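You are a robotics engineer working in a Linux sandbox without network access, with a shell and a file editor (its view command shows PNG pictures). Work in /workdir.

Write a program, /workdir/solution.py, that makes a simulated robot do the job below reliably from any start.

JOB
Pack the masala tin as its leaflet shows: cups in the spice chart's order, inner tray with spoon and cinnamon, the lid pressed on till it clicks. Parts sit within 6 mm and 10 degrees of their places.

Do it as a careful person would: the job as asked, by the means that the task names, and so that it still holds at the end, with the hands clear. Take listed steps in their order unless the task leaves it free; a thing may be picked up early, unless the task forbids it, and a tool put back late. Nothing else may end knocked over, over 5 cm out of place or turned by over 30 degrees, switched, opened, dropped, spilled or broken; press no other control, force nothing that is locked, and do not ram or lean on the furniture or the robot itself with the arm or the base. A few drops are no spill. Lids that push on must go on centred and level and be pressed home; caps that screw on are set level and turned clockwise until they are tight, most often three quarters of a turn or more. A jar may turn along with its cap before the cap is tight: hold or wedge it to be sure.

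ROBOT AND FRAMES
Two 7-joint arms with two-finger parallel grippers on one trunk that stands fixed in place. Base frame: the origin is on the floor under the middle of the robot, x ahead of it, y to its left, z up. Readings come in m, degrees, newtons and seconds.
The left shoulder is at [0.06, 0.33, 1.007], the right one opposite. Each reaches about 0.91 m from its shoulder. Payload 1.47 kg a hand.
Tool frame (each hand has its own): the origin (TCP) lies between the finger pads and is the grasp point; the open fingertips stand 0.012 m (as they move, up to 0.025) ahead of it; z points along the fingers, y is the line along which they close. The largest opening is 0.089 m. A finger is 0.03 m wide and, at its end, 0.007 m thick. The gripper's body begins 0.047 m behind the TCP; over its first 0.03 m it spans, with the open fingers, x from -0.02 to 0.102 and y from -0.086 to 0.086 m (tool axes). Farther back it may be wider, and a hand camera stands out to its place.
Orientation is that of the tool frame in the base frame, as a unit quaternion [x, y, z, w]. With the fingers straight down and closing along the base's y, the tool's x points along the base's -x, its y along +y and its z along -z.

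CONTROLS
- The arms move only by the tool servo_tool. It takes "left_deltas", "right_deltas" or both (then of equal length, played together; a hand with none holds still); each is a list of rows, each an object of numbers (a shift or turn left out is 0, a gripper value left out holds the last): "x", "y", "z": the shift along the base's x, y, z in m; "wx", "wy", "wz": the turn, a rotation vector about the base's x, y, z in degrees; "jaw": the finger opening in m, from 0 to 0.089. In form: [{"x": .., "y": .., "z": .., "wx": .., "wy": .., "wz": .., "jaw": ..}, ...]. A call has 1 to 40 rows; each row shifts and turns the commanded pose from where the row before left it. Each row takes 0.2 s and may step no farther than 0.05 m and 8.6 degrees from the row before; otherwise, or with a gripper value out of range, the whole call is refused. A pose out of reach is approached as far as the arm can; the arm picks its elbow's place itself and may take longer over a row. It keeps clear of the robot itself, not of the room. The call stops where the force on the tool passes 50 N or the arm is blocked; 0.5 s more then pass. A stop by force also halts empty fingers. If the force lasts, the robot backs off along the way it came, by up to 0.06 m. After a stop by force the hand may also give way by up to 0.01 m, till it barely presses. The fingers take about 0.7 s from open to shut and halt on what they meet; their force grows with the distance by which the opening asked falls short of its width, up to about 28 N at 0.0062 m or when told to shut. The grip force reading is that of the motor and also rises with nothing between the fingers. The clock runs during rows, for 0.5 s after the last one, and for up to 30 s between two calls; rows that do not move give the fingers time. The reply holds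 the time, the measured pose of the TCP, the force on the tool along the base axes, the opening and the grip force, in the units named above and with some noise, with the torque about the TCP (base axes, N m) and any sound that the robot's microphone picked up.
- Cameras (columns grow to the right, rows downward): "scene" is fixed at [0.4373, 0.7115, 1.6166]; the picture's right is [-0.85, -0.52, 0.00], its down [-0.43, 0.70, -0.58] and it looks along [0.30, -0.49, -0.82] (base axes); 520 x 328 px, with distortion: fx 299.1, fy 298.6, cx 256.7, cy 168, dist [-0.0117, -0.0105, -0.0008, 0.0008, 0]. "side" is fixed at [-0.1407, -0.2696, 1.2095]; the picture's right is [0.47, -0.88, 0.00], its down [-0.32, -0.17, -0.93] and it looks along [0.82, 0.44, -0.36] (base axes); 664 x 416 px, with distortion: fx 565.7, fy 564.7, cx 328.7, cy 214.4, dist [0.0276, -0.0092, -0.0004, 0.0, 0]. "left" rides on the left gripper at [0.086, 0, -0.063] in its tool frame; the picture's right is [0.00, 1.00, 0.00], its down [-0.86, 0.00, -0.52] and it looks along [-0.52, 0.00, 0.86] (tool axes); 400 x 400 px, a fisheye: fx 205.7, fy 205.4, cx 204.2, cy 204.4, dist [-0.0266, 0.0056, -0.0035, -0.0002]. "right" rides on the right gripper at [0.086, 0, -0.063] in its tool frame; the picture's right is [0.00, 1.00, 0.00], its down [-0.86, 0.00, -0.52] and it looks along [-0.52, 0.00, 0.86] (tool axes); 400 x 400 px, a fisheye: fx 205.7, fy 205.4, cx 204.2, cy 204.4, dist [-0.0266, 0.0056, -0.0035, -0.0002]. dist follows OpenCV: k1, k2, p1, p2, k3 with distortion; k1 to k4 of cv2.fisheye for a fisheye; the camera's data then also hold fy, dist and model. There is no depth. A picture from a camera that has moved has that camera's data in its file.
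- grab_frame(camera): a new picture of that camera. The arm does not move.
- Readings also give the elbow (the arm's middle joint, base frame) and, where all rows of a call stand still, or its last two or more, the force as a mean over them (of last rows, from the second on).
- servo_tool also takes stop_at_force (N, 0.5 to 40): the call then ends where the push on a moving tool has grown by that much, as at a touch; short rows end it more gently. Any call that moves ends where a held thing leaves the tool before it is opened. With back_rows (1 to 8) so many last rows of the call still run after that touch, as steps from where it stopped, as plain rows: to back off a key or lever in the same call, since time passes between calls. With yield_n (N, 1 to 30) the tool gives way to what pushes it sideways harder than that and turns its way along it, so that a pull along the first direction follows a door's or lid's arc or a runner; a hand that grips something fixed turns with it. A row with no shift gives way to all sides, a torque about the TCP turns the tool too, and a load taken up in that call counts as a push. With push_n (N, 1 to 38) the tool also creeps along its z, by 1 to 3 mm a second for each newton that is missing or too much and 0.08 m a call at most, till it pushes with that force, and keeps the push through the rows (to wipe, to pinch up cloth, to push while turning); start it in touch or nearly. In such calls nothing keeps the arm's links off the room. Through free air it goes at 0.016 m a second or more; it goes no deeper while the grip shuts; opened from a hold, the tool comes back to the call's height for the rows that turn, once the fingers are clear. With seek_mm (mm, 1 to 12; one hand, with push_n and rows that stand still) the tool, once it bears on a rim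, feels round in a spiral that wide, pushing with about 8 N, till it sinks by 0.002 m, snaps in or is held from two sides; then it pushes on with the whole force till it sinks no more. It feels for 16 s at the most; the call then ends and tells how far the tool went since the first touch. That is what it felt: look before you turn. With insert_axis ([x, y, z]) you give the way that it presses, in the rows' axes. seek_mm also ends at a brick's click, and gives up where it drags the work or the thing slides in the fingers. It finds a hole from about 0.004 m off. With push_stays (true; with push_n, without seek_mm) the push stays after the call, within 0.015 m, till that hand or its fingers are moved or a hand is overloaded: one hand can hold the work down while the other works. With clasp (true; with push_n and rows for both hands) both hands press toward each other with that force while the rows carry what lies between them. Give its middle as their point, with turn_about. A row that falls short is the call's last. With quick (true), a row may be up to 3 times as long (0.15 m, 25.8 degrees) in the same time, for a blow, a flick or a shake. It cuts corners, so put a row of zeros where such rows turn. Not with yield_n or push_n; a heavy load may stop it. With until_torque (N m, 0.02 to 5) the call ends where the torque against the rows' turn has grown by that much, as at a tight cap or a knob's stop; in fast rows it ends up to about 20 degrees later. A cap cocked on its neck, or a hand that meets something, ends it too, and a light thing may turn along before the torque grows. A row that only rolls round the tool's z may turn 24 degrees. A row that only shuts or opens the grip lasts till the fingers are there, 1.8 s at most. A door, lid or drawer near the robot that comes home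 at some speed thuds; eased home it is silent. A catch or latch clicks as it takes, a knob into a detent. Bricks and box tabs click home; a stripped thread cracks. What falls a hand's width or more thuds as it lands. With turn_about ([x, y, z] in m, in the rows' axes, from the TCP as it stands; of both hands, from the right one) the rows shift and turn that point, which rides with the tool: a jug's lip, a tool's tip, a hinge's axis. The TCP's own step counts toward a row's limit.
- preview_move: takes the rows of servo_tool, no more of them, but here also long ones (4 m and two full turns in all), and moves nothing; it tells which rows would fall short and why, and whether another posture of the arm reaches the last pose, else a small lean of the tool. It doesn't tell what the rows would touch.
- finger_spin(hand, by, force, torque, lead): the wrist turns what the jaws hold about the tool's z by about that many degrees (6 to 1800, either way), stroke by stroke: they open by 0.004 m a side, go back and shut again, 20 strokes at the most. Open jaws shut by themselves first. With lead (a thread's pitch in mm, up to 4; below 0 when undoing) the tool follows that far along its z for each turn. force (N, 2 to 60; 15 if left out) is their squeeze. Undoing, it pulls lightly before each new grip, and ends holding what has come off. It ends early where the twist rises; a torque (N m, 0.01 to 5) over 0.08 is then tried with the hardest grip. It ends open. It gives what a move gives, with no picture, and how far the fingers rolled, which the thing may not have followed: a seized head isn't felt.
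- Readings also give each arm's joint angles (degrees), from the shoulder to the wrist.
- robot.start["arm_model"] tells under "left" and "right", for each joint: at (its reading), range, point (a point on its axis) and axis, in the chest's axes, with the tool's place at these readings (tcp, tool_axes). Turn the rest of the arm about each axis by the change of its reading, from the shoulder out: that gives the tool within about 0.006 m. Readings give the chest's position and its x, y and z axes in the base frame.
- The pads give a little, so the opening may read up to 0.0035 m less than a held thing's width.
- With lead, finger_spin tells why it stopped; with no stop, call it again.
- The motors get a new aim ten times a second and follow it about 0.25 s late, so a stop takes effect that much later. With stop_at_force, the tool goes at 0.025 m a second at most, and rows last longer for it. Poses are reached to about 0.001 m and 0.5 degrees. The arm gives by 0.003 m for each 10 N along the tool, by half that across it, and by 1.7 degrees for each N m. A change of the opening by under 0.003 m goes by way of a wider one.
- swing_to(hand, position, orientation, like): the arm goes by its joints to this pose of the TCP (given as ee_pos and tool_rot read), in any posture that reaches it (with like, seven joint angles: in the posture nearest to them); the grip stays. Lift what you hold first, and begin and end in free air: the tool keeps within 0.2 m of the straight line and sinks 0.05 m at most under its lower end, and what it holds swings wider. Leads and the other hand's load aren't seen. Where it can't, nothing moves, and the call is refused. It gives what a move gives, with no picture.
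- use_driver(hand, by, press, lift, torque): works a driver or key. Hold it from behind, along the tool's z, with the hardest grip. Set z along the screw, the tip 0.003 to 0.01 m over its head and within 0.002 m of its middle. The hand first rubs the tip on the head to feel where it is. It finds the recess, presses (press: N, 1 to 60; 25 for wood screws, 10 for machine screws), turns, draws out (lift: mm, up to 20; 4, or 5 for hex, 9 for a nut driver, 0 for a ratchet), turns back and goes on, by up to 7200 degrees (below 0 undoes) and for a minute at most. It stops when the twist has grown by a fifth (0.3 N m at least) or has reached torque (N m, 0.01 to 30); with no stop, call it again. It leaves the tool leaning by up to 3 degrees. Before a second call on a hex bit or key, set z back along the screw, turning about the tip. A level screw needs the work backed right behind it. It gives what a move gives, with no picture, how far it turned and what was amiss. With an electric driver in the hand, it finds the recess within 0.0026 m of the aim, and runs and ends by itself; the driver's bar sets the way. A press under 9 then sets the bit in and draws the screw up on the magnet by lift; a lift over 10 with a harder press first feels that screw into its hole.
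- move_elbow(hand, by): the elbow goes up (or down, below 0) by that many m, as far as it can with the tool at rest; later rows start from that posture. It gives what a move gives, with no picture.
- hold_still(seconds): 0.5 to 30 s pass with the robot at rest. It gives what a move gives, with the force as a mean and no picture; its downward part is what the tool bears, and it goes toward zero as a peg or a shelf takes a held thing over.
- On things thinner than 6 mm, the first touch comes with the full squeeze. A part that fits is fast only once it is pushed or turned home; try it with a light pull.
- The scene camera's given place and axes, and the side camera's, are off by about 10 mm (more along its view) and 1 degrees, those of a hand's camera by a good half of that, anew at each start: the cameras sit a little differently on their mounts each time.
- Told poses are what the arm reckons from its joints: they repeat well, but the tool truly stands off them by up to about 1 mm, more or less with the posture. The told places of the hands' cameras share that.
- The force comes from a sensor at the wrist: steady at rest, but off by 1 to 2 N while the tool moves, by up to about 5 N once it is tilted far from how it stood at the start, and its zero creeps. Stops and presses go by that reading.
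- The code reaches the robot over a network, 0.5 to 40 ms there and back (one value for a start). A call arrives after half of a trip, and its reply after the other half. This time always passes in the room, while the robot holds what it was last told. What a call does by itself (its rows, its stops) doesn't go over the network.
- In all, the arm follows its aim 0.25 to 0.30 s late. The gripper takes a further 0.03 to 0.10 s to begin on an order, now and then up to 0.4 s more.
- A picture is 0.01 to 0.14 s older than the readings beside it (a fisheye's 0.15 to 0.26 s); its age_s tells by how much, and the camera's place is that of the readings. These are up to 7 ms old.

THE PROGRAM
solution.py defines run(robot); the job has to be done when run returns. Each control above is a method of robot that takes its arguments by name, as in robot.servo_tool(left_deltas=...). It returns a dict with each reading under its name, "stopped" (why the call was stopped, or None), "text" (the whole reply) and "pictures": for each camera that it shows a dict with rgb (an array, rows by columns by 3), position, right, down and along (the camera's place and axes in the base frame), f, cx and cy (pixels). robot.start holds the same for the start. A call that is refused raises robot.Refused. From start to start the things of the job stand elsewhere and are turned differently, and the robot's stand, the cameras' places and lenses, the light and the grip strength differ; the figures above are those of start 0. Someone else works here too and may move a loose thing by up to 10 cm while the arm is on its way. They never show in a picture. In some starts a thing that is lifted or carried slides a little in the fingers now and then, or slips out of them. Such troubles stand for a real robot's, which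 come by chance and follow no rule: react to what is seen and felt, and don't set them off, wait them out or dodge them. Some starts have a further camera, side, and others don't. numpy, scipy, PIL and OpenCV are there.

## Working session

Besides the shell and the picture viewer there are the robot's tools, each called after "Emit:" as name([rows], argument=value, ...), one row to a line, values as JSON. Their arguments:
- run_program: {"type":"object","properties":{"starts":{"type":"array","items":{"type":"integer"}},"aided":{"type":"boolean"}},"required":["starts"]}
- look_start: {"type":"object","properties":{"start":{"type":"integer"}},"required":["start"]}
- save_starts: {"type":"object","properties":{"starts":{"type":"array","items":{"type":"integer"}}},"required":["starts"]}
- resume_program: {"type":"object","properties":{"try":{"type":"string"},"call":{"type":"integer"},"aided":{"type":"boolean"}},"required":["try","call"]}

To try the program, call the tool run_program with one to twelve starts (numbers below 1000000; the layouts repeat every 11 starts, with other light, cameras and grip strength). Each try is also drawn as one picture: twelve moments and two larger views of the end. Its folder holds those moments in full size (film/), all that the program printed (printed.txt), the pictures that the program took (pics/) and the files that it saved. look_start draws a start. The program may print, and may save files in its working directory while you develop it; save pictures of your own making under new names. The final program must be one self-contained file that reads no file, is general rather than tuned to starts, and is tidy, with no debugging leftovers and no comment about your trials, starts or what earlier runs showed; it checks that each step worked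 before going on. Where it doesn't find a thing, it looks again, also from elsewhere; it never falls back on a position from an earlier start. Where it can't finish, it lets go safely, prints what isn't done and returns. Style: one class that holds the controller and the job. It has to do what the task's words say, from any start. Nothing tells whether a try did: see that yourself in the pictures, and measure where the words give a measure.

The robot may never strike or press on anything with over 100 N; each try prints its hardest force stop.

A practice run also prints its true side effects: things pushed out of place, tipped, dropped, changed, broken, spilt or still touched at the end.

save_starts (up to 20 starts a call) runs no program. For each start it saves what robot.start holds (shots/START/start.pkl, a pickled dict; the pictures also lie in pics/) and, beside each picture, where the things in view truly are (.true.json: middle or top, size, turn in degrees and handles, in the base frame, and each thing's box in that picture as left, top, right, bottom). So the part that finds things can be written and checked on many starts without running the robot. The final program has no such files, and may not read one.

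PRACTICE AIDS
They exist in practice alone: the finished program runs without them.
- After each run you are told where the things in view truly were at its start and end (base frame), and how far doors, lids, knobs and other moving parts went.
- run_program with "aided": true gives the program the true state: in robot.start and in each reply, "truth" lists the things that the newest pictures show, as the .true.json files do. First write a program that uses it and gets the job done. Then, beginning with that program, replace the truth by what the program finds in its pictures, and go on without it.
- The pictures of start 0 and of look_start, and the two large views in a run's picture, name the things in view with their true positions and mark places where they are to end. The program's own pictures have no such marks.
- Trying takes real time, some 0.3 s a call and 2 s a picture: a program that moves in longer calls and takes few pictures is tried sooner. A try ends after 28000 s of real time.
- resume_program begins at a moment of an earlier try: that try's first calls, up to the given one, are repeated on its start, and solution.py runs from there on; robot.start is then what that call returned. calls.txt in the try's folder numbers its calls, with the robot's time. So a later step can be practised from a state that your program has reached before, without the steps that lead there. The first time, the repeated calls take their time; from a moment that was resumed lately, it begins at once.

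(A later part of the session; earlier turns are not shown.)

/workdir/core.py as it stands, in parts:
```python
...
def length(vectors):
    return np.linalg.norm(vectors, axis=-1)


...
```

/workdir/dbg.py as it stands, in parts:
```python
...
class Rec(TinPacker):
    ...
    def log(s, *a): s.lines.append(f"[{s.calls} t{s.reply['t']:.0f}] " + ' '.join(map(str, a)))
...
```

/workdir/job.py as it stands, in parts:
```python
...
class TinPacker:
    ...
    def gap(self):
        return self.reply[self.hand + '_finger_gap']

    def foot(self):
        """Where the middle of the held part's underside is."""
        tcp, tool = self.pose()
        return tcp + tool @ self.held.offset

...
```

Emit:
run_program(starts=[33,34,35,36,37,38,39,40,41,42,43])

```text
start 33: the program ran to its end; ended at 506 s after 244 calls; force stops 0; side effects: none; picture: runs/020_start33/film.png
truly, at the start (base frame, m): masala tin middle [0.706, 0.155, 0.771], turned -97.0 degrees; salt cup middle [0.578, -0.148, 0.758], turned -80.0 degrees; turmeric cup middle [0.582, 0.409, 0.758], turned -75.0 degrees; mustard seed cup middle [0.595, 0.323, 0.758], turned -72.0 degrees; chilli powder cup middle [0.613, -0.006, 0.758], turned -87.0 degrees; cardamom cup middle [0.558, 0.54, 0.758], turned -63.0 degrees; clove cup middle [0.573, -0.233, 0.758], turned -73.0 degrees; coriander seed cup middle [0.735, 0.549, 0.758], turned -84.0 degrees; inner tray middle [0.758, 0.388, 0.749], turned -97.0 degrees; spice spoon middle [0.73, -0.221, 0.745], turned -116.0 degrees; cinnamon stick middle [0.598, -0.315, 0.746], turned -114.0 degrees; masala tin lid middle [0.772, -0.073, 0.759], turned -91.0 degrees
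truly, at the end (base frame, m): masala tin middle [0.771, 0.181, 0.771], turned -101.0 degrees; salt cup middle [0.772, 0.179, 0.762], turned -46.0 degrees; turmeric cup middle [0.829, 0.181, 0.762], turned -74.0 degrees; mustard seed cup middle [0.8, 0.231, 0.762], turned -16.0 degrees; chilli powder cup middle [0.743, 0.23, 0.762], turned -115.0 degrees; cardamom cup middle [0.713, 0.183, 0.762], turned -86.0 degrees; clove cup middle [0.74, 0.132, 0.762], turned 35.0 degrees; coriander seed cup middle [0.799, 0.129, 0.762], turned -168.0 degrees; inner tray middle [0.772, 0.182, 0.789], turned -90.0 degrees; spice spoon middle [0.772, 0.223, 0.788], turned -90.0 degrees; cinnamon stick middle [0.771, 0.138, 0.789], turned -90.0 degrees; masala tin lid middle [0.771, 0.181, 0.81], turned -73.0 degrees
The tin is packed and its lid has clicked.

start 34: the program ran to its end; ended at 517 s after 247 calls; force stops 0; side effects: none; picture: runs/020_start34/film.png
truly, at the start (base frame, m): masala tin middle [0.702, 0.152, 0.771], turned -83.0 degrees; salt cup middle [0.583, -0.11, 0.758], turned -105.0 degrees; turmeric cup middle [0.611, 0.403, 0.758], turned -102.0 degrees; mustard seed cup middle [0.56, 0.318, 0.758], turned -100.0 degrees; chilli powder cup middle [0.601, -0.007, 0.758], turned -105.0 degrees; cardamom cup middle [0.602, 0.516, 0.758], turned -78.0 degrees; clove cup middle [0.564, -0.241, 0.758], turned -98.0 degrees; coriander seed cup middle [0.758, 0.531, 0.758], turned -107.0 degrees; inner tray middle [0.789, 0.377, 0.749], turned -79.0 degrees; spice spoon middle [0.73, -0.234, 0.745], turned -103.0 degrees; cinnamon stick middle [0.75, -0.306, 0.746], turned -105.0 degrees; masala tin lid middle [0.777, -0.083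, 0.759], turned -94.0 degrees
truly, at the end (base frame, m): masala tin middle [0.704, 0.151, 0.771], turned -83.0 degrees; salt cup middle [0.705, 0.151, 0.762], turned -84.0 degrees; turmeric cup middle [0.762, 0.151, 0.762], turned -107.0 degrees; mustard seed cup middle [0.733, 0.201, 0.762], turned -38.0 degrees; chilli powder cup middle [0.676, 0.202, 0.762], turned -134.0 degrees; cardamom cup middle [0.646, 0.15, 0.762], turned -99.0 degrees; clove cup middle [0.675, 0.101, 0.762], turned 15.0 degrees; coriander seed cup middle [0.732, 0.102, 0.762], turned 178.0 degrees; inner tray middle [0.704, 0.151, 0.789], turned -90.0 degrees; spice spoon middle [0.703, 0.193, 0.788], turned -90.0 degrees; cinnamon stick middle [0.701, 0.109, 0.789], turned -90.0 degrees; masala tin lid middle [0.704, 0.151, 0.81], turned -80.0 degrees
The tin is packed and its lid has clicked.

start 35: the program ran to its end; ended at 520 s after 250 calls; force stops 0; side effects: none; picture: runs/020_start35/film.png
truly, at the start (base frame, m): masala tin middle [0.754, 0.169, 0.771], turned -89.0 degrees; salt cup middle [0.65, -0.109, 0.758], turned -111.0 degrees; turmeric cup middle [0.581, 0.429, 0.758], turned -73.0 degrees; mustard seed cup middle [0.55, 0.339, 0.758], turned -79.0 degrees; chilli powder cup middle [0.598, 0.061, 0.758], turned -59.0 degrees; cardamom cup middle [0.602, 0.552, 0.758], turned -114.0 degrees; clove cup middle [0.565, -0.202, 0.758], turned -98.0 degrees; coriander seed cup middle [0.692, 0.519, 0.758], turned -80.0 degrees; inner tray middle [0.742, 0.363, 0.749], turned -90.0 degrees; spice spoon middle [0.655, -0.221, 0.745], turned -119.0 degrees; cinnamon stick middle [0.63, -0.303, 0.746], turned -83.0 degrees; masala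 tin lid middle [0.802, -0.074, 0.759], turned -86.0 degrees
truly, at the end (base frame, m): masala tin middle [0.755, 0.168, 0.771], turned -89.0 degrees; salt cup middle [0.755, 0.169, 0.762], turned -83.0 degrees; turmeric cup middle [0.812, 0.168, 0.762], turned -81.0 degrees; mustard seed cup middle [0.784, 0.217, 0.762], turned -19.0 degrees; chilli powder cup middle [0.726, 0.219, 0.762], turned -95.0 degrees; cardamom cup middle [0.697, 0.17, 0.762], turned -140.0 degrees; clove cup middle [0.726, 0.119, 0.762], turned 10.0 degrees; coriander seed cup middle [0.783, 0.119, 0.762], turned -159.0 degrees; inner tray middle [0.756, 0.169, 0.789], turned -88.0 degrees; spice spoon middle [0.755, 0.212, 0.788], turned -88.0 degrees; cinnamon stick middle [0.758, 0.128, 0.789], turned -87.0 degrees; masala tin lid middle [0.755, 0.168, 0.81], turned -72.0 degrees
Taking it up anew: the lid lies otherwise than planned for.
Taking it up anew: the lid lies otherwise than planned for.
The tin is packed and its lid has clicked.

start 36: the program ran to its end; ended at 566 s after 274 calls; force stops 0; side effects: none; picture: runs/020_start36/film.png
truly, at the start (base frame, m): masala tin middle [0.747, 0.14, 0.771], turned -101.0 degrees; salt cup middle [0.585, -0.143, 0.758], turned -104.0 degrees; turmeric cup middle [0.595, 0.422, 0.758], turned -109.0 degrees; mustard seed cup middle [0.579, 0.222, 0.758], turned -99.0 degrees; chilli powder cup middle [0.614, -0.034, 0.758], turned -91.0 degrees; cardamom cup middle [0.576, 0.519, 0.758], turned -90.0 degrees; clove cup middle [0.614, -0.267, 0.758], turned -58.0 degrees; coriander seed cup middle [0.813, 0.497, 0.758], turned -103.0 degrees; inner tray middle [0.768, 0.353, 0.749], turned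 -93.0 degrees; spice spoon middle [0.747, -0.223, 0.745], turned -82.0 degrees; cinnamon stick middle [0.723, -0.324, 0.746], turned -84.0 degrees; masala tin lid middle [0.785, -0.088, 0.759], turned -90.0 degrees
truly, at the end (base frame, m): masala tin middle [0.748, 0.139, 0.771], turned -101.0 degrees; salt cup middle [0.749, 0.139, 0.762], turned -81.0 degrees; turmeric cup middle [0.806, 0.141, 0.762], turned -109.0 degrees; mustard seed cup middle [0.776, 0.19, 0.762], turned -29.0 degrees; chilli powder cup middle [0.718, 0.189, 0.762], turned -118.0 degrees; cardamom cup middle [0.689, 0.139, 0.762], turned -104.0 degrees; clove cup middle [0.718, 0.09, 0.762], turned 60.0 degrees; coriander seed cup middle [0.776, 0.089, 0.762], turned -171.0 degrees; inner tray middle [0.748, 0.139, 0.789], turned -89.0 degrees; spice spoon middle [0.747, 0.18, 0.788], turned -89.0 degrees; cinnamon stick middle [0.748, 0.098, 0.789], turned -88.0 degrees; masala tin lid middle [0.748, 0.139, 0.81], turned -63.0 degrees; masala leaflet middle [0.991, 0.35, 0.873], turned -88.0 degrees
Taking it up anew: the cardamom slipped out of the fingers.
Taking it up anew: the tray slipped out of the fingers.
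The tin is packed and its lid has clicked.

start 37: the program ran to its end; ended at 518 s after 247 calls; force stops 0; side effects: none; picture: runs/020_start37/film.png
truly, at the start (base frame, m): masala tin middle [0.688, 0.145, 0.771], turned -77.0 degrees; salt cup middle [0.594, -0.14, 0.758], turned -69.0 degrees; turmeric cup middle [0.578, 0.389, 0.758], turned -91.0 degrees; mustard seed cup middle [0.562, 0.306, 0.758], turned -90.0 degrees; chilli powder cup middle [0.574, -0.035, 0.758], turned -77.0 degrees; cardamom cup middle [0.558, 0.501, 0.758], turned -112.0 degrees; clove cup middle [0.599, -0.269, 0.758], turned -68.0 degrees; coriander seed cup middle [0.656, 0.561, 0.758], turned -111.0 degrees; inner tray middle [0.755, 0.377, 0.749], turned -91.0 degrees; spice spoon middle [0.73, -0.23, 0.745], turned -92.0 degrees; cinnamon stick middle [0.757, -0.316, 0.746], turned -101.0 degrees; masala tin lid middle [0.761, -0.091, 0.759], turned -88.0 degrees
truly, at the end (base frame, m): masala tin middle [0.69, 0.145, 0.771], turned -77.0 degrees; salt cup middle [0.691, 0.145, 0.762], turned -49.0 degrees; turmeric cup middle [0.747, 0.146, 0.762], turned -102.0 degrees; mustard seed cup middle [0.718, 0.196, 0.762], turned -13.0 degrees; chilli powder cup middle [0.661, 0.195, 0.762], turned -100.0 degrees; cardamom cup middle [0.632, 0.145, 0.762], turned -133.0 degrees; clove cup middle [0.661, 0.094, 0.762], turned 55.0 degrees; coriander seed cup middle [0.718, 0.095, 0.762], turned 166.0 degrees; inner tray middle [0.691, 0.146, 0.789], turned -89.0 degrees; spice spoon middle [0.69, 0.187, 0.788], turned -88.0 degrees; cinnamon stick middle [0.691, 0.105, 0.789], turned -89.0 degrees; masala tin lid middle [0.69, 0.145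, 0.81], turned -74.0 degrees
Taking it up anew: the mustard lies otherwise than planned for.
Taking it up anew: the mustard lies otherwise than planned for.
The tin is packed and its lid has clicked.

start 38: the program ran to its end; ended at 527 s after 251 calls; force stops 0; side effects: none; picture: runs/020_start38/film.png
truly, at the start (base frame, m): masala tin middle [0.728, 0.147, 0.771], turned -81.0 degrees; salt cup middle [0.563, -0.144, 0.758], turned -102.0 degrees; turmeric cup middle [0.597, 0.422, 0.758], turned -90.0 degrees; mustard seed cup middle [0.567, 0.228, 0.758], turned -88.0 degrees; chilli powder cup middle [0.593, -0.065, 0.758], turned -89.0 degrees; cardamom cup middle [0.59, 0.556, 0.758], turned -65.0 degrees; clove cup middle [0.577, -0.232, 0.758], turned -89.0 degrees; coriander seed cup middle [0.766, 0.574, 0.758], turned -75.0 degrees; inner tray middle [0.772, 0.376, 0.749], turned -80.0 degrees; spice spoon middle [0.741, -0.219, 0.745], turned -93.0 degrees; cinnamon stick middle [0.688, -0.329, 0.746], turned -86.0 degrees; masala tin lid middle [0.747, -0.075, 0.759], turned -83.0 degrees
truly, at the end (base frame, m): masala tin middle [0.729, 0.147, 0.771], turned -81.0 degrees; salt cup middle [0.729, 0.147, 0.762], turned -75.0 degrees; turmeric cup middle [0.787, 0.147, 0.762], turned -103.0 degrees; mustard seed cup middle [0.758, 0.197, 0.762], turned -12.0 degrees; chilli powder cup middle [0.7, 0.198, 0.762], turned -113.0 degrees; cardamom cup middle [0.672, 0.147, 0.762], turned -88.0 degrees; clove cup middle [0.7, 0.097, 0.762], turned 20.0 degrees; coriander seed cup middle [0.757, 0.099, 0.762], turned -156.0 degrees; inner tray middle [0.73, 0.147, 0.789], turned -90.0 degrees; spice spoon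 middle [0.729, 0.19, 0.788], turned -90.0 degrees; cinnamon stick middle [0.73, 0.106, 0.789], turned -89.0 degrees; masala tin lid middle [0.729, 0.147, 0.81], turned -69.0 degrees
Taking it up anew: the fingers missed the clove.
The tin is packed and its lid has clicked.

start 39: the program ran to its end; ended at 508 s after 246 calls; force stops 0; side effects: none; picture: runs/020_start39/film.png
truly, at the start (base frame, m): masala tin middle [0.69, 0.134, 0.771], turned -73.0 degrees; salt cup middle [0.594, -0.125, 0.758], turned -105.0 degrees; turmeric cup middle [0.633, 0.415, 0.758], turned -100.0 degrees; mustard seed cup middle [0.555, 0.303, 0.758], turned -79.0 degrees; chilli powder cup middle [0.573, -0.04, 0.758], turned -81.0 degrees; cardamom cup middle [0.586, 0.555, 0.758], turned -64.0 degrees; clove cup middle [0.581, -0.249, 0.758], turned -61.0 degrees; coriander seed cup middle [0.691, 0.579, 0.758], turned -65.0 degrees; inner tray middle [0.774, 0.376, 0.749], turned -95.0 degrees; spice spoon middle [0.727, -0.233, 0.745], turned -102.0 degrees; cinnamon stick middle [0.703, -0.324, 0.746], turned -89.0 degrees; masala tin lid middle [0.775, -0.09, 0.759], turned -90.0 degrees
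truly, at the end (base frame, m): masala tin middle [0.692, 0.134, 0.771], turned -73.0 degrees; salt cup middle [0.691, 0.131, 0.762], turned -84.0 degrees; turmeric cup middle [0.749, 0.135, 0.762], turned -108.0 degrees; mustard seed cup middle [0.719, 0.184, 0.762], turned -10.0 degrees; chilli powder cup middle [0.661, 0.184, 0.762], turned -105.0 degrees; cardamom cup middle [0.633, 0.135, 0.762], turned -87.0 degrees; clove cup middle [0.662, 0.083, 0.762], turned 56.0 degrees; coriander seed cup middle [0.719, 0.083, 0.762], turned -145.0 degrees; inner tray middle [0.691, 0.136, 0.789], turned -89.0 degrees; spice spoon middle [0.691, 0.177, 0.788], turned -89.0 degrees; cinnamon stick middle [0.689, 0.093, 0.789], turned -89.0 degrees; masala tin lid middle [0.692, 0.134, 0.81], turned -77.0 degrees
The tin is packed and its lid has clicked.

start 40: the program ran to its end; ended at 510 s after 241 calls; force stops 0; side effects: none; picture: runs/020_start40/film.png
truly, at the start (base frame, m): masala tin middle [0.748, 0.141, 0.771], turned -82.0 degrees; salt cup middle [0.548, -0.15, 0.758], turned -83.0 degrees; turmeric cup middle [0.563, 0.407, 0.758], turned -107.0 degrees; mustard seed cup middle [0.592, 0.297, 0.758], turned -64.0 degrees; chilli powder cup middle [0.571, 0.069, 0.758], turned -86.0 degrees; cardamom cup middle [0.569, 0.513, 0.758], turned -104.0 degrees; clove cup middle [0.637, -0.138, 0.758], turned -73.0 degrees; coriander seed cup middle [0.707, 0.58, 0.758], turned -124.0 degrees; inner tray middle [0.782, 0.35, 0.749], turned -88.0 degrees; spice spoon middle [0.639, -0.234, 0.745], turned -96.0 degrees; cinnamon stick middle [0.771, -0.228, 0.746], turned -100.0 degrees; masala tin lid middle [0.795, -0.093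, 0.759], turned -88.0 degrees
truly, at the end (base frame, m): masala tin middle [0.749, 0.141, 0.771], turned -82.0 degrees; salt cup middle [0.749, 0.14, 0.762], turned -48.0 degrees; turmeric cup middle [0.806, 0.14, 0.762], turned -113.0 degrees; mustard seed cup middle [0.777, 0.192, 0.762], turned -6.0 degrees; chilli powder cup middle [0.72, 0.19, 0.762], turned -118.0 degrees; cardamom cup middle [0.691, 0.141, 0.762], turned -123.0 degrees; clove cup middle [0.72, 0.092, 0.762], turned 21.0 degrees; coriander seed cup middle [0.777, 0.089, 0.762], turned 157.0 degrees; inner tray middle [0.749, 0.142, 0.789], turned -90.0 degrees; spice spoon middle [0.749, 0.184, 0.788], turned -89.0 degrees; cinnamon stick middle [0.749, 0.103, 0.789], turned -89.0 degrees; masala tin lid middle [0.749, 0.141, 0.81], turned -59.0 degrees
The tin is packed and its lid has clicked.

start 41: the program ran to its end; ended at 500 s after 239 calls; force stops 0; side effects: none; picture: runs/020_start41/film.png
truly, at the start (base frame, m): masala tin middle [0.697, 0.125, 0.771], turned -96.0 degrees; salt cup middle [0.551, -0.108, 0.758], turned -96.0 degrees; turmeric cup middle [0.558, 0.412, 0.758], turned -105.0 degrees; mustard seed cup middle [0.598, 0.275, 0.758], turned -60.0 degrees; chilli powder cup middle [0.596, -0.022, 0.758], turned -87.0 degrees; cardamom cup middle [0.585, 0.52, 0.758], turned -89.0 degrees; clove cup middle [0.561, -0.188, 0.758], turned -80.0 degrees; coriander seed cup middle [0.705, 0.552, 0.758], turned -66.0 degrees; inner tray middle [0.78, 0.333, 0.749], turned -91.0 degrees; spice spoon middle [0.831, -0.236, 0.745], turned -54.0 degrees; cinnamon stick middle [0.689, -0.297, 0.746], turned -123.0 degrees; masala tin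 lid middle [0.74, -0.088, 0.759], turned -93.0 degrees
truly, at the end (base frame, m): masala tin middle [0.697, 0.124, 0.771], turned -95.0 degrees; salt cup middle [0.696, 0.124, 0.762], turned -72.0 degrees; turmeric cup middle [0.756, 0.124, 0.762], turned -111.0 degrees; mustard seed cup middle [0.726, 0.174, 0.762], turned 6.0 degrees; chilli powder cup middle [0.668, 0.174, 0.762], turned -113.0 degrees; cardamom cup middle [0.639, 0.124, 0.762], turned -108.0 degrees; clove cup middle [0.668, 0.074, 0.762], turned 22.0 degrees; coriander seed cup middle [0.726, 0.075, 0.762], turned -143.0 degrees; inner tray middle [0.698, 0.124, 0.789], turned -90.0 degrees; spice spoon middle [0.699, 0.165, 0.788], turned -90.0 degrees; cinnamon stick middle [0.696, 0.083, 0.789], turned -91.0 degrees; masala tin lid middle [0.697, 0.124, 0.81], turned -79.0 degrees; masala leaflet middle [0.989, 0.341, 0.873], turned -88.0 degrees
The tin is packed and its lid has clicked.

start 42: the program ran to its end; ended at 573 s after 283 calls; force stops 0; side effects: none; picture: runs/020_start42/film.png
truly, at the start (base frame, m): masala tin middle [0.732, 0.152, 0.771], turned -80.0 degrees; salt cup middle [0.592, -0.129, 0.758], turned -96.0 degrees; turmeric cup middle [0.588, 0.424, 0.758], turned -111.0 degrees; mustard seed cup middle [0.578, 0.282, 0.758], turned -96.0 degrees; chilli powder cup middle [0.573, -0.011, 0.758], turned -74.0 degrees; cardamom cup middle [0.579, 0.548, 0.758], turned -123.0 degrees; clove cup middle [0.621, -0.241, 0.758], turned -94.0 degrees; coriander seed cup middle [0.685, 0.52, 0.758], turned -72.0 degrees; inner tray middle [0.733, 0.359, 0.749], turned -90.0 degrees; spice spoon middle [0.752, -0.228, 0.745],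 turned -79.0 degrees; cinnamon stick middle [0.721, -0.296, 0.746], turned -85.0 degrees; masala tin lid middle [0.783, -0.085, 0.759], turned -96.0 degrees
truly, at the end (base frame, m): masala tin middle [0.732, 0.151, 0.771], turned -80.0 degrees; salt cup middle [0.733, 0.151, 0.762], turned -70.0 degrees; turmeric cup middle [0.789, 0.151, 0.762], turned -107.0 degrees; mustard seed cup middle [0.76, 0.201, 0.762], turned -37.0 degrees; chilli powder cup middle [0.704, 0.201, 0.762], turned -101.0 degrees; cardamom cup middle [0.675, 0.151, 0.762], turned -143.0 degrees; clove cup middle [0.704, 0.101, 0.762], turned 22.0 degrees; coriander seed cup middle [0.762, 0.1, 0.762], turned -148.0 degrees; inner tray middle [0.732, 0.152, 0.789], turned -89.0 degrees; spice spoon middle [0.731, 0.192, 0.788], turned -89.0 degrees; cinnamon stick middle [0.731, 0.109, 0.789], turned -88.0 degrees; masala tin lid middle [0.732, 0.151, 0.81], turned -81.0 degrees
Taking it up anew: the turmeric slipped out of the fingers.
Taking it up anew: the coriander slipped out of the fingers.
Taking it up anew: the clove slipped out of the fingers.
The tin is packed and its lid has clicked.

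start 43: the program ran to its end; ended at 509 s after 248 calls; force stops 0; side effects: none; picture: runs/020_start43/film.png
truly, at the start (base frame, m): masala tin middle [0.735, 0.16, 0.771], turned -104.0 degrees; salt cup middle [0.558, -0.109, 0.758], turned -99.0 degrees; turmeric cup middle [0.591, 0.4, 0.758], turned -102.0 degrees; mustard seed cup middle [0.57, 0.3, 0.758], turned -84.0 degrees; chilli powder cup middle [0.566, 0.064, 0.758], turned -93.0 degrees; cardamom cup middle [0.572, 0.515, 0.758], turned -94.0 degrees; clove cup middle [0.548, -0.218, 0.758], turned -87.0 degrees; coriander seed cup middle [0.779, 0.538, 0.758], turned -92.0 degrees; inner tray middle [0.753, 0.388, 0.749], turned -81.0 degrees; spice spoon middle [0.725, -0.226, 0.745], turned -60.0 degrees; cinnamon stick middle [0.576, -0.307, 0.746], turned -90.0 degrees; masala tin lid middle [0.77, -0.076, 0.759], turned -88.0 degrees
truly, at the end (base frame, m): masala tin middle [0.736, 0.161, 0.771], turned -104.0 degrees; salt cup middle [0.735, 0.162, 0.762], turned -73.0 degrees; turmeric cup middle [0.792, 0.162, 0.762], turned -107.0 degrees; mustard seed cup middle [0.766, 0.211, 0.762], turned -17.0 degrees; chilli powder cup middle [0.707, 0.213, 0.762], turned -127.0 degrees; cardamom cup middle [0.677, 0.162, 0.762], turned -108.0 degrees; clove cup middle [0.707, 0.111, 0.762], turned 26.0 degrees; coriander seed cup middle [0.765, 0.113, 0.762], turned -167.0 degrees; inner tray middle [0.736, 0.163, 0.789], turned -89.0 degrees; spice spoon middle [0.732, 0.205, 0.788], turned -88.0 degrees; cinnamon stick middle [0.735, 0.122, 0.789], turned -89.0 degrees; masala tin lid middle [0.736, 0.161, 0.81], turned -72.0 degrees; masala leaflet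 middle [0.991, 0.325, 0.873], turned -85.0 degrees
Taking it up anew: the fingers missed the clove.
Taking it up anew: the spoon lies otherwise than planned for.
The tin is packed and its lid has clicked.
```

```bash
cd /workdir && cp solution.py good_020.py && cat > meas.py <<'E'
import sys,numpy as np
# per line: start, then mm: tin salt turmeric mustard chilli cardamom clove coriander tray(+yaw) spoon(+yaw) cinnamon(+yaw) lid
for l in sys.stdin:
    v=list(map(float,l.split())); k=int(v[0]); p=np.array(v[1:17]).reshape(8,2); tin=p[0]
    e=[np.hypot(*(p[1]-tin))]+[np.hypot(*(q-tin-57.5*np.array([np.cos(np.radians(a)),np.sin(np.radians(a))]))) for q,a in zip(p[2:],(0,60,120,180,-120,-60))]
    f=np.array(v[17:26]).reshape(3,3); g=[np.hypot(*(q[:2]-tin-[0,o])) for q,o in zip(f,(0,42,-42))]
    print(k,'cups max %.1f'%max(e),'tray/spoon/cinnamon',np.round(g,1),'yaw max %.0f'%np.abs(f[:,2]+90).max(),'lid %.1f'%np.hypot(*(np.array(v[26:28])-tin)))
E
python3 meas.py <<'E'
33 771 181 772 179 829 181 800 231 743 230 713 183 740 132 799 129 772 182 -90 772 223 -90 771 138 -90 771 181
34 704 151 705 151 762 151 733 201 676 202 646 150 675 101 732 102 704 151 -90 703 193 -90 701 109 -90 704 151
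35 755 168 755 169 812 168 784 217 726 219 697 170 726 119 783 119 756 169 -88 755 212 -88 758 128 -87 755 168
36 748 139 749 139 806 141 776 190 718 189 689 139 718 90 776 89 748 139 -89 747 180 -89 748 98 -88 748 139
37 690 145 691 145 747 146 718 196 661 195 632 145 661 94 718 95 691 146 -89 690 187 -88 691 105 -89 690 145
38 729 147 729 147 787 147 758 197 700 198 672 147 700 97 757 99 730 147 -90 729 190 -90 730 106 -89 729 147
39 692 134 691 131 749 135 719 184 661 184 633 135 662 83 719 83 691 136 -89 691 177 -89 689 93 -89 692 134
40 749 141 749 140 806 140 777 192 720 190 691 141 720 92 777 89 749 142 -90 749 184 -89 749 103 -89 749 141
41 697 124 696 124 756 124 726 174 668 174 639 124 668 74 726 75 698 124 -90 699 165 -90 696 83 -91 697 124
42 732 151 733 151 789 151 760 201 704 201 675 151 704 101 762 100 732 152 -89 731 192 -89 731 109 -88 732 151
43 736 161 735 162 792 162 766 211 707 213 677 162 707 111 765 113 736 163 -89 732 205 -88 735 122 -89 736 161
E
ls v start0/pics runs/00[0-4]* | head -80 | tr '\n' ' '
```

```text
33 cups max 2.4 tray/spoon/cinnamon [1.4 1.  1. ] yaw max 0 lid 0.0
34 cups max 1.4 tray/spoon/cinnamon [0. 1. 3.] yaw max 0 lid 0.0
35 cups max 2.1 tray/spoon/cinnamon [1.4 2.  3.6] yaw max 3 lid 0.0
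36 cups max 2.1 tray/spoon/cinnamon [0.  1.4 1. ] yaw max 2 lid 0.0
37 cups max 1.4 tray/spoon/cinnamon [1.4 0.  2.2] yaw max 2 lid 0.0
38 cups max 1.9 tray/spoon/cinnamon [1.  1.  1.4] yaw max 1 lid 0.0
39 cups max 3.2 tray/spoon/cinnamon [2.2 1.4 3.2] yaw max 1 lid 0.0
40 cups max 2.3 tray/spoon/cinnamon [1. 1. 4.] yaw max 1 lid 0.0
41 cups max 1.5 tray/spoon/cinnamon [1.  2.2 1.4] yaw max 1 lid 0.0
42 cups max 1.7 tray/spoon/cinnamon [1.  1.4 1. ] yaw max 2 lid 0.0
43 cups max 2.2 tray/spoon/cinnamon [2.  4.5 3.2] yaw max 2 lid 0.0
runs/002_start0: calls.txt film film.png pics printed.txt solution.py  runs/003_start0: calls.txt film film.png pics printed.txt shots.pkl solution.py  runs/004_start0: calls.txt film film.png pics printed.txt shots.pkl solution.py  runs/004_start14: calls.txt film film.png pics printed.txt shots.pkl solution.py  runs/004_start2: calls.txt film film.png pics printed.txt shots.pkl solution.py  runs/004_start5: calls.txt film film.png pics printed.txt shots.pkl solution.py  runs/004_start7: calls.txt film film.png pics printed.txt shots.pkl solution.py  runs/004_start8: calls.txt film film.png pics printed.txt shots.pkl solution.py  start0/pics: 000_left.json 000_left.png 000_right.json 000_right.png 000_scene.json 000_scene.png 000_side.json 000_side.png 
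```

View /workdir/start0/pics/000_side.png

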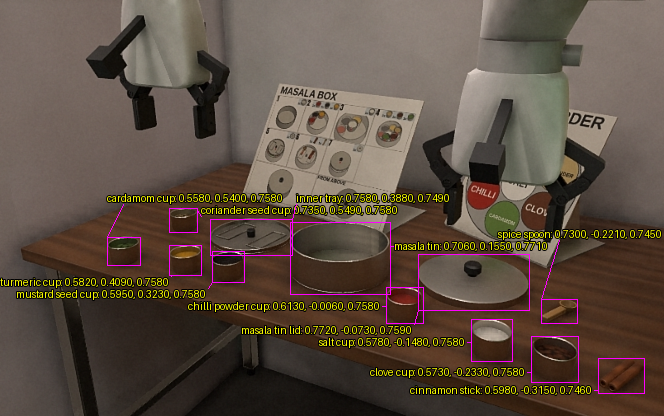

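```bash
cd /workdir && ls -la v | awk '{print $5,$8,$9}' | tr '\n' ';'; ls runs | head -5; ls runs/00[01]*/pics | head -40 | tr '\n' ' '
```

```text
  ;4096 19:05 .;4096 00:45 ..;646943 23:39 a.png;2251802 19:05 b.png;1322340 19:05 c.png;234459 19:05 s00_home.png;204653 19:05 s01_home.png;254359 19:05 s02_leaf.png;254612 19:05 s03_leaf.png;263323 19:05 s04_leaf.png;258373 19:05 s05_leaf.png;257031 19:05 s06_leaf.png;261709 19:05 s07_leaf.png;243494 19:05 s08_tray.png;241225 19:05 s09_tray.png;240569 19:05 s10_tray.png;242770 19:05 s11_tin.png;236570 19:05 s12_tin.png;227141 19:05 s13_tin.png;237641 19:05 s14_cup.png;232579 19:05 s15_cup.png;234911 19:05 s16_cup.png;226539 19:05 s17_grip.png;234888 19:05 s18_own.png;222091 19:05 s19_grip.png;236815 19:05 s20_own.png;222808 19:05 s21_grip.png;238630 19:05 s22_own.png;223076 19:05 s23_grip.png;237464 19:05 s24_own.png;220834 19:05 s25_grip.png;233678 19:05 s26_own.png;221394 19:05 s27_gripside.png;209798 19:05 s28_spoon.png;196972 19:05 s29_spoon.png;198504 19:05 s30_cin.png;212223 19:05 s31_lid.png;203703 19:05 s32_lid.png;2828830 18:55 scene0.png;2883843 18:55 scene1.png;2989308 18:55 scene2.png;3076436 18:55 side0.png;3030073 18:55 side1.png;2660112 18:55 side2.png;002_start0
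003_start0
004_start0
004_start14
004_start2ls: cannot access 'runs/00[01]*/pics': No such file or directory
```

```bash
cd /workdir && python3 - <<'E'
import cv2,numpy as np
ims=[cv2.imread(f'v/s0{k}_leaf.png') for k in range(2,8)]
cv2.imwrite('v/a.png',np.vstack([np.hstack(ims[:3]),np.hstack(ims[3:])]))
E
```

```text
(no output)
```

View /workdir/v/b.png

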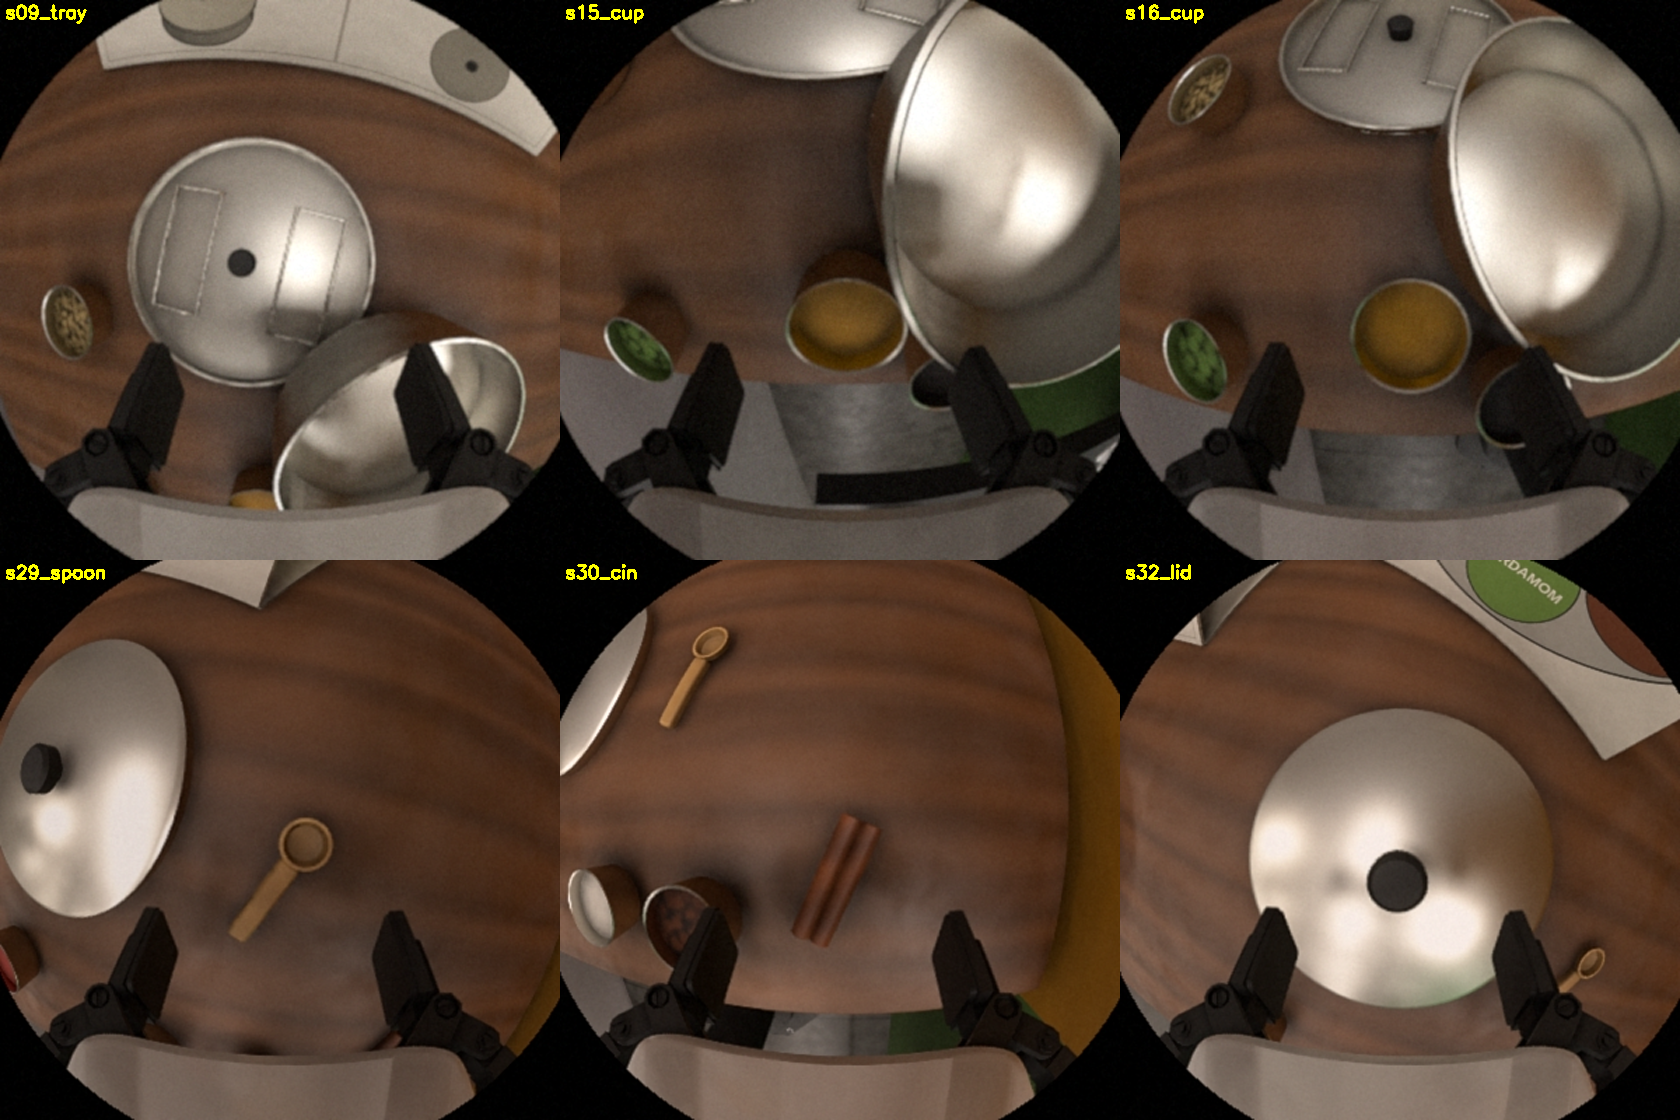

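View /workdir/v/a.png

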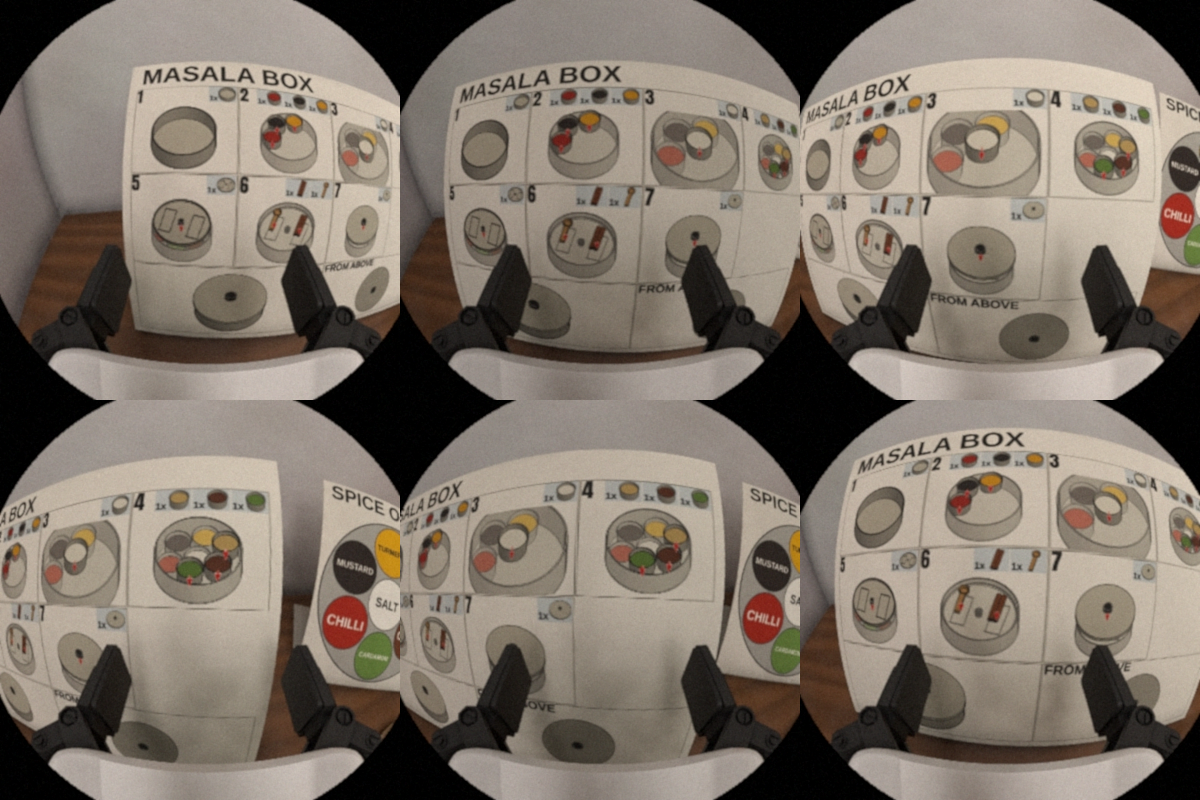

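```bash
cd /workdir && cat > inj.py <<'E'

_servo = Rec.servo
def servo(s, **kw):
    if not hasattr(s, 'rng'): s.rng = np.random.default_rng(int(s.reply['left_ee_pos'][0] * 1e5) + int(time.time())); s.dropped = set()
    key = s.hand + '_deltas'; rows = kw[key]
    if s.held and len(rows) > 4 and 'push_n' not in kw and s.held.name not in s.dropped and s.held.name != 'lid_':
        near = length(s.foot()[:2] - s.things['tin'].xy) < 0.12
        if s.rng.random() < (0.2 if near else 0.04):
            rows = [dict(r) for r in rows] + [{}, {}]; i = int(s.rng.integers(0, len(rows) - 4))
            rows[i]['jaw'] = min(s.gap() + 0.007, 0.089); rows[min(i + 3, len(rows) - 2)]['jaw'] = 0.0
            kw[key] = rows[:40]; s.dropped.add(s.held.name)
            s.log('!! INJECT', s.held.name, 'row', i, '/', len(rows), ((s.foot() - np.r_[s.things['tin'].xy, 0]) * 1e3).round(0))
    return _servo(s, **kw)
Rec.servo = servo
E
cat core.py job.py dbg.py inj.py > solution.py && python3 -c "import solution"
```

```text
(no output)
```

Emit:
run_program(starts=[21,23,24,26,31], aided=true)

```text
start 21: the program ran to its end; ended at 241 s after 126 calls; force stops 0; side effects: none; picture: runs/021_start21/film.png
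truly, at the start (base frame, m): masala tin middle [0.735, 0.16, 0.771], turned -104.0 degrees; salt cup middle [0.558, -0.11, 0.758], turned -99.0 degrees; turmeric cup middle [0.591, 0.4, 0.758], turned -102.0 degrees; mustard seed cup middle [0.57, 0.3, 0.758], turned -84.0 degrees; chilli powder cup middle [0.566, 0.063, 0.758], turned -93.0 degrees; cardamom cup middle [0.573, 0.515, 0.758], turned -94.0 degrees; clove cup middle [0.548, -0.218, 0.758], turned -87.0 degrees; coriander seed cup middle [0.779, 0.538, 0.758], turned -92.0 degrees; inner tray middle [0.754, 0.387, 0.749], turned -81.0 degrees; spice spoon middle [0.725, -0.226, 0.745], turned -60.0 degrees; cinnamon stick middle [0.576, -0.307, 0.746], turned -90.0 degrees; masala tin lid middle [0.77, -0.076, 0.759], turned -88.0 degrees
truly, at the end (base frame, m): masala tin middle [0.735, 0.16, 0.771], turned -104.0 degrees; salt cup middle [0.558, -0.11, 0.758], turned -99.0 degrees; turmeric cup middle [0.779, 0.132, 0.77], turned -176.0 degrees; mustard seed cup middle [0.763, 0.208, 0.762], turned -15.0 degrees; chilli powder cup middle [0.705, 0.211, 0.762], turned -140.0 degrees; cardamom cup middle [0.573, 0.515, 0.758], turned -94.0 degrees; clove cup middle [0.548, -0.218, 0.758], turned -87.0 degrees; coriander seed cup middle [0.779, 0.538, 0.758], turned -92.0 degrees; inner tray middle [0.754, 0.387, 0.749], turned -81.0 degrees; spice spoon middle [0.725, -0.226, 0.745], turned -60.0 degrees; cinnamon stick middle [0.576, -0.307, 0.746], turned -90.0 degrees; masala tin lid middle [0.77, -0.076, 0.759], turned -88.0 degrees; masala leaflet middle [0.991, 0.324, 0.873], turned -85.0 degrees
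Taking it up anew: the chilli slipped out of the fingers.
Taking it up anew: the mustard slipped out of the fingers.
Taking it up anew: the turmeric slipped out of the fingers.
Stopped: the turmeric is nowhere to be seen. Not in place: turmeric, salt, coriander, clove, cardamom, tray, cinnamon, spoon, lid.

start 23: the program ran to its end; ended at 553 s after 269 calls; force stops 0; side effects: none; picture: runs/021_start23/film.png
truly, at the start (base frame, m): masala tin middle [0.702, 0.151, 0.771], turned -83.0 degrees; salt cup middle [0.583, -0.11, 0.758], turned -105.0 degrees; turmeric cup middle [0.611, 0.403, 0.758], turned -102.0 degrees; mustard seed cup middle [0.561, 0.317, 0.758], turned -100.0 degrees; chilli powder cup middle [0.601, -0.008, 0.758], turned -105.0 degrees; cardamom cup middle [0.602, 0.515, 0.758], turned -78.0 degrees; clove cup middle [0.564, -0.241, 0.758], turned -98.0 degrees; coriander seed cup middle [0.758, 0.531, 0.758], turned -107.0 degrees; inner tray middle [0.789, 0.376, 0.749], turned -79.0 degrees; spice spoon middle [0.73, -0.234, 0.745], turned -103.0 degrees; cinnamon stick middle [0.75, -0.306, 0.746], turned -105.0 degrees; masala tin lid middle [0.777, -0.083, 0.759], turned -94.0 degrees
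truly, at the end (base frame, m): masala tin middle [0.703, 0.151, 0.771], turned -83.0 degrees; salt cup middle [0.707, 0.15, 0.762], turned -82.0 degrees; turmeric cup middle [0.762, 0.151, 0.762], turned -109.0 degrees; mustard seed cup middle [0.732, 0.201, 0.762], turned -51.0 degrees; chilli powder cup middle [0.674, 0.2, 0.762], turned -131.0 degrees; cardamom cup middle [0.647, 0.151, 0.762], turned -101.0 degrees; clove cup middle [0.675, 0.1, 0.762], turned 25.0 degrees; coriander seed cup middle [0.732, 0.099, 0.762], turned -179.0 degrees; inner tray middle [0.705, 0.15, 0.789], turned -90.0 degrees; spice spoon middle [0.704, 0.191, 0.788], turned -91.0 degrees; cinnamon stick middle [0.704, 0.106, 0.789], turned -90.0 degrees; masala tin lid middle [0.703, 0.151, 0.81], turned -80.0 degrees
Taking it up anew: the mustard slipped out of the fingers.
Taking it up anew: the mustard lies otherwise than planned for.
Taking it up anew: the turmeric slipped out of the fingers.
Taking it up anew: the coriander slipped out of the fingers.
Taking it up anew: the clove slipped out of the fingers.
Taking it up anew: the cardamom slipped out of the fingers.
Taking it up anew: the spoon slipped out of the fingers.
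The tin is packed and its lid has clicked.

start 24: the program ran to its end; ended at 600 s after 283 calls; force stops 0; side effects: none; picture: runs/021_start24/film.png
truly, at the start (base frame, m): masala tin middle [0.754, 0.168, 0.771], turned -89.0 degrees; salt cup middle [0.65, -0.11, 0.758], turned -111.0 degrees; turmeric cup middle [0.581, 0.428, 0.758], turned -73.0 degrees; mustard seed cup middle [0.55, 0.339, 0.758], turned -79.0 degrees; chilli powder cup middle [0.598, 0.06, 0.758], turned -59.0 degrees; cardamom cup middle [0.602, 0.552, 0.758], turned -114.0 degrees; clove cup middle [0.565, -0.202, 0.758], turned -98.0 degrees; coriander seed cup middle [0.693, 0.519, 0.758], turned -80.0 degrees; inner tray middle [0.743, 0.362, 0.749], turned -90.0 degrees; spice spoon middle [0.655, -0.221, 0.745], turned -120.0 degrees; cinnamon stick middle [0.629, -0.303, 0.746], turned -83.0 degrees; masala tin lid middle [0.802, -0.074, 0.759], turned -86.0 degrees
truly, at the end (base frame, m): masala tin middle [0.755, 0.168, 0.771], turned -89.0 degrees; salt cup middle [0.755, 0.168, 0.762], turned -85.0 degrees; turmeric cup middle [0.812, 0.167, 0.762], turned -81.0 degrees; mustard seed cup middle [0.784, 0.217, 0.762], turned -20.0 degrees; chilli powder cup middle [0.726, 0.218, 0.762], turned -112.0 degrees; cardamom cup middle [0.697, 0.169, 0.762], turned -140.0 degrees; clove cup middle [0.724, 0.118, 0.762], turned 10.0 degrees; coriander seed cup middle [0.782, 0.119, 0.762], turned -159.0 degrees; inner tray middle [0.755, 0.167, 0.789], turned -90.0 degrees; spice spoon middle [0.756, 0.21, 0.788], turned -89.0 degrees; cinnamon stick middle [0.755, 0.127, 0.789], turned -90.0 degrees; masala tin lid middle [0.755, 0.168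, 0.81], turned -57.0 degrees
Taking it up anew: the chilli slipped out of the fingers.
Taking it up anew: the turmeric slipped out of the fingers.
Taking it up anew: the salt slipped out of the fingers.
Taking it up anew: the fingers missed the salt.
Taking it up anew: the cinnamon slipped out of the fingers.
The tin is packed and its lid has clicked.

start 26: the program ran to its end; ended at 191 s after 101 calls; force stops 0; side effects: none; picture: runs/021_start26/film.png
truly, at the start (base frame, m): masala tin middle [0.688, 0.145, 0.771], turned -77.0 degrees; salt cup middle [0.594, -0.14, 0.758], turned -69.0 degrees; turmeric cup middle [0.578, 0.389, 0.758], turned -91.0 degrees; mustard seed cup middle [0.562, 0.306, 0.758], turned -90.0 degrees; chilli powder cup middle [0.574, -0.035, 0.758], turned -77.0 degrees; cardamom cup middle [0.558, 0.501, 0.758], turned -112.0 degrees; clove cup middle [0.599, -0.269, 0.758], turned -68.0 degrees; coriander seed cup middle [0.656, 0.561, 0.758], turned -111.0 degrees; inner tray middle [0.755, 0.377, 0.749], turned -91.0 degrees; spice spoon middle [0.73, -0.23, 0.745], turned -92.0 degrees; cinnamon stick middle [0.757, -0.316, 0.746], turned -101.0 degrees; masala tin lid middle [0.761, -0.091, 0.759], turned -88.0 degrees
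truly, at the end (base frame, m): masala tin middle [0.688, 0.145, 0.771], turned -77.0 degrees; salt cup middle [0.594, -0.14, 0.758], turned -69.0 degrees; turmeric cup middle [0.578, 0.389, 0.758], turned -91.0 degrees; mustard seed cup middle [0.63, 0.14, 0.77], turned -109.0 degrees; chilli powder cup middle [0.664, 0.198, 0.762], turned -79.0 degrees; cardamom cup middle [0.558, 0.501, 0.758], turned -112.0 degrees; clove cup middle [0.599, -0.269, 0.758], turned -68.0 degrees; coriander seed cup middle [0.656, 0.561, 0.758], turned -111.0 degrees; inner tray middle [0.755, 0.377, 0.749], turned -91.0 degrees; spice spoon middle [0.73, -0.23, 0.745], turned -92.0 degrees; cinnamon stick middle [0.757, -0.316, 0.746], turned -101.0 degrees; masala tin lid middle [0.761, -0.091, 0.759], turned -88.0 degrees
Taking it up anew: the chilli slipped out of the fingers.
Taking it up anew: the mustard slipped out of the fingers.
Stopped: the mustard is nowhere to be seen. Not in place: mustard, turmeric, salt, coriander, clove, cardamom, tray, cinnamon, spoon, lid.

start 31: the program ran to its end; ended at 153 s after 80 calls; force stops 0; side effects: none; picture: runs/021_start31/film.png
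truly, at the start (base frame, m): masala tin middle [0.732, 0.152, 0.771], turned -80.0 degrees; salt cup middle [0.592, -0.129, 0.758], turned -96.0 degrees; turmeric cup middle [0.588, 0.424, 0.758], turned -111.0 degrees; mustard seed cup middle [0.578, 0.282, 0.758], turned -96.0 degrees; chilli powder cup middle [0.573, -0.011, 0.758], turned -74.0 degrees; cardamom cup middle [0.579, 0.548, 0.758], turned -123.0 degrees; clove cup middle [0.621, -0.241, 0.758], turned -94.0 degrees; coriander seed cup middle [0.685, 0.52, 0.758], turned -72.0 degrees; inner tray middle [0.733, 0.359, 0.749], turned -90.0 degrees; spice spoon middle [0.752, -0.228, 0.745], turned -79.0 degrees; cinnamon stick middle [0.721, -0.296, 0.746], turned -85.0 degrees; masala tin lid middle [0.783, -0.085, 0.759], turned -96.0 degrees
truly, at the end (base frame, m): masala tin middle [0.732, 0.152, 0.771], turned -80.0 degrees; salt cup middle [0.592, -0.129, 0.758], turned -96.0 degrees; turmeric cup middle [0.588, 0.424, 0.758], turned -111.0 degrees; mustard seed cup middle [0.578, 0.282, 0.758], turned -96.0 degrees; chilli powder cup middle [0.698, 0.178, 0.771], turned -106.0 degrees; cardamom cup middle [0.579, 0.548, 0.758], turned -123.0 degrees; clove cup middle [0.621, -0.241, 0.758], turned -94.0 degrees; coriander seed cup middle [0.685, 0.52, 0.758], turned -72.0 degrees; inner tray middle [0.733, 0.359, 0.749], turned -90.0 degrees; spice spoon middle [0.752, -0.228, 0.745], turned -79.0 degrees; cinnamon stick middle [0.721, -0.296, 0.746], turned -85.0 degrees; masala tin lid middle [0.783, -0.085, 0.759], turned -96.0 degrees
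Taking it up anew: the chilli slipped out of the fingers.
Stopped: the chilli is nowhere to be seen. Not in place: chilli, mustard, turmeric, salt, coriander, clove, cardamom, tray, cinnamon, spoon, lid.
```

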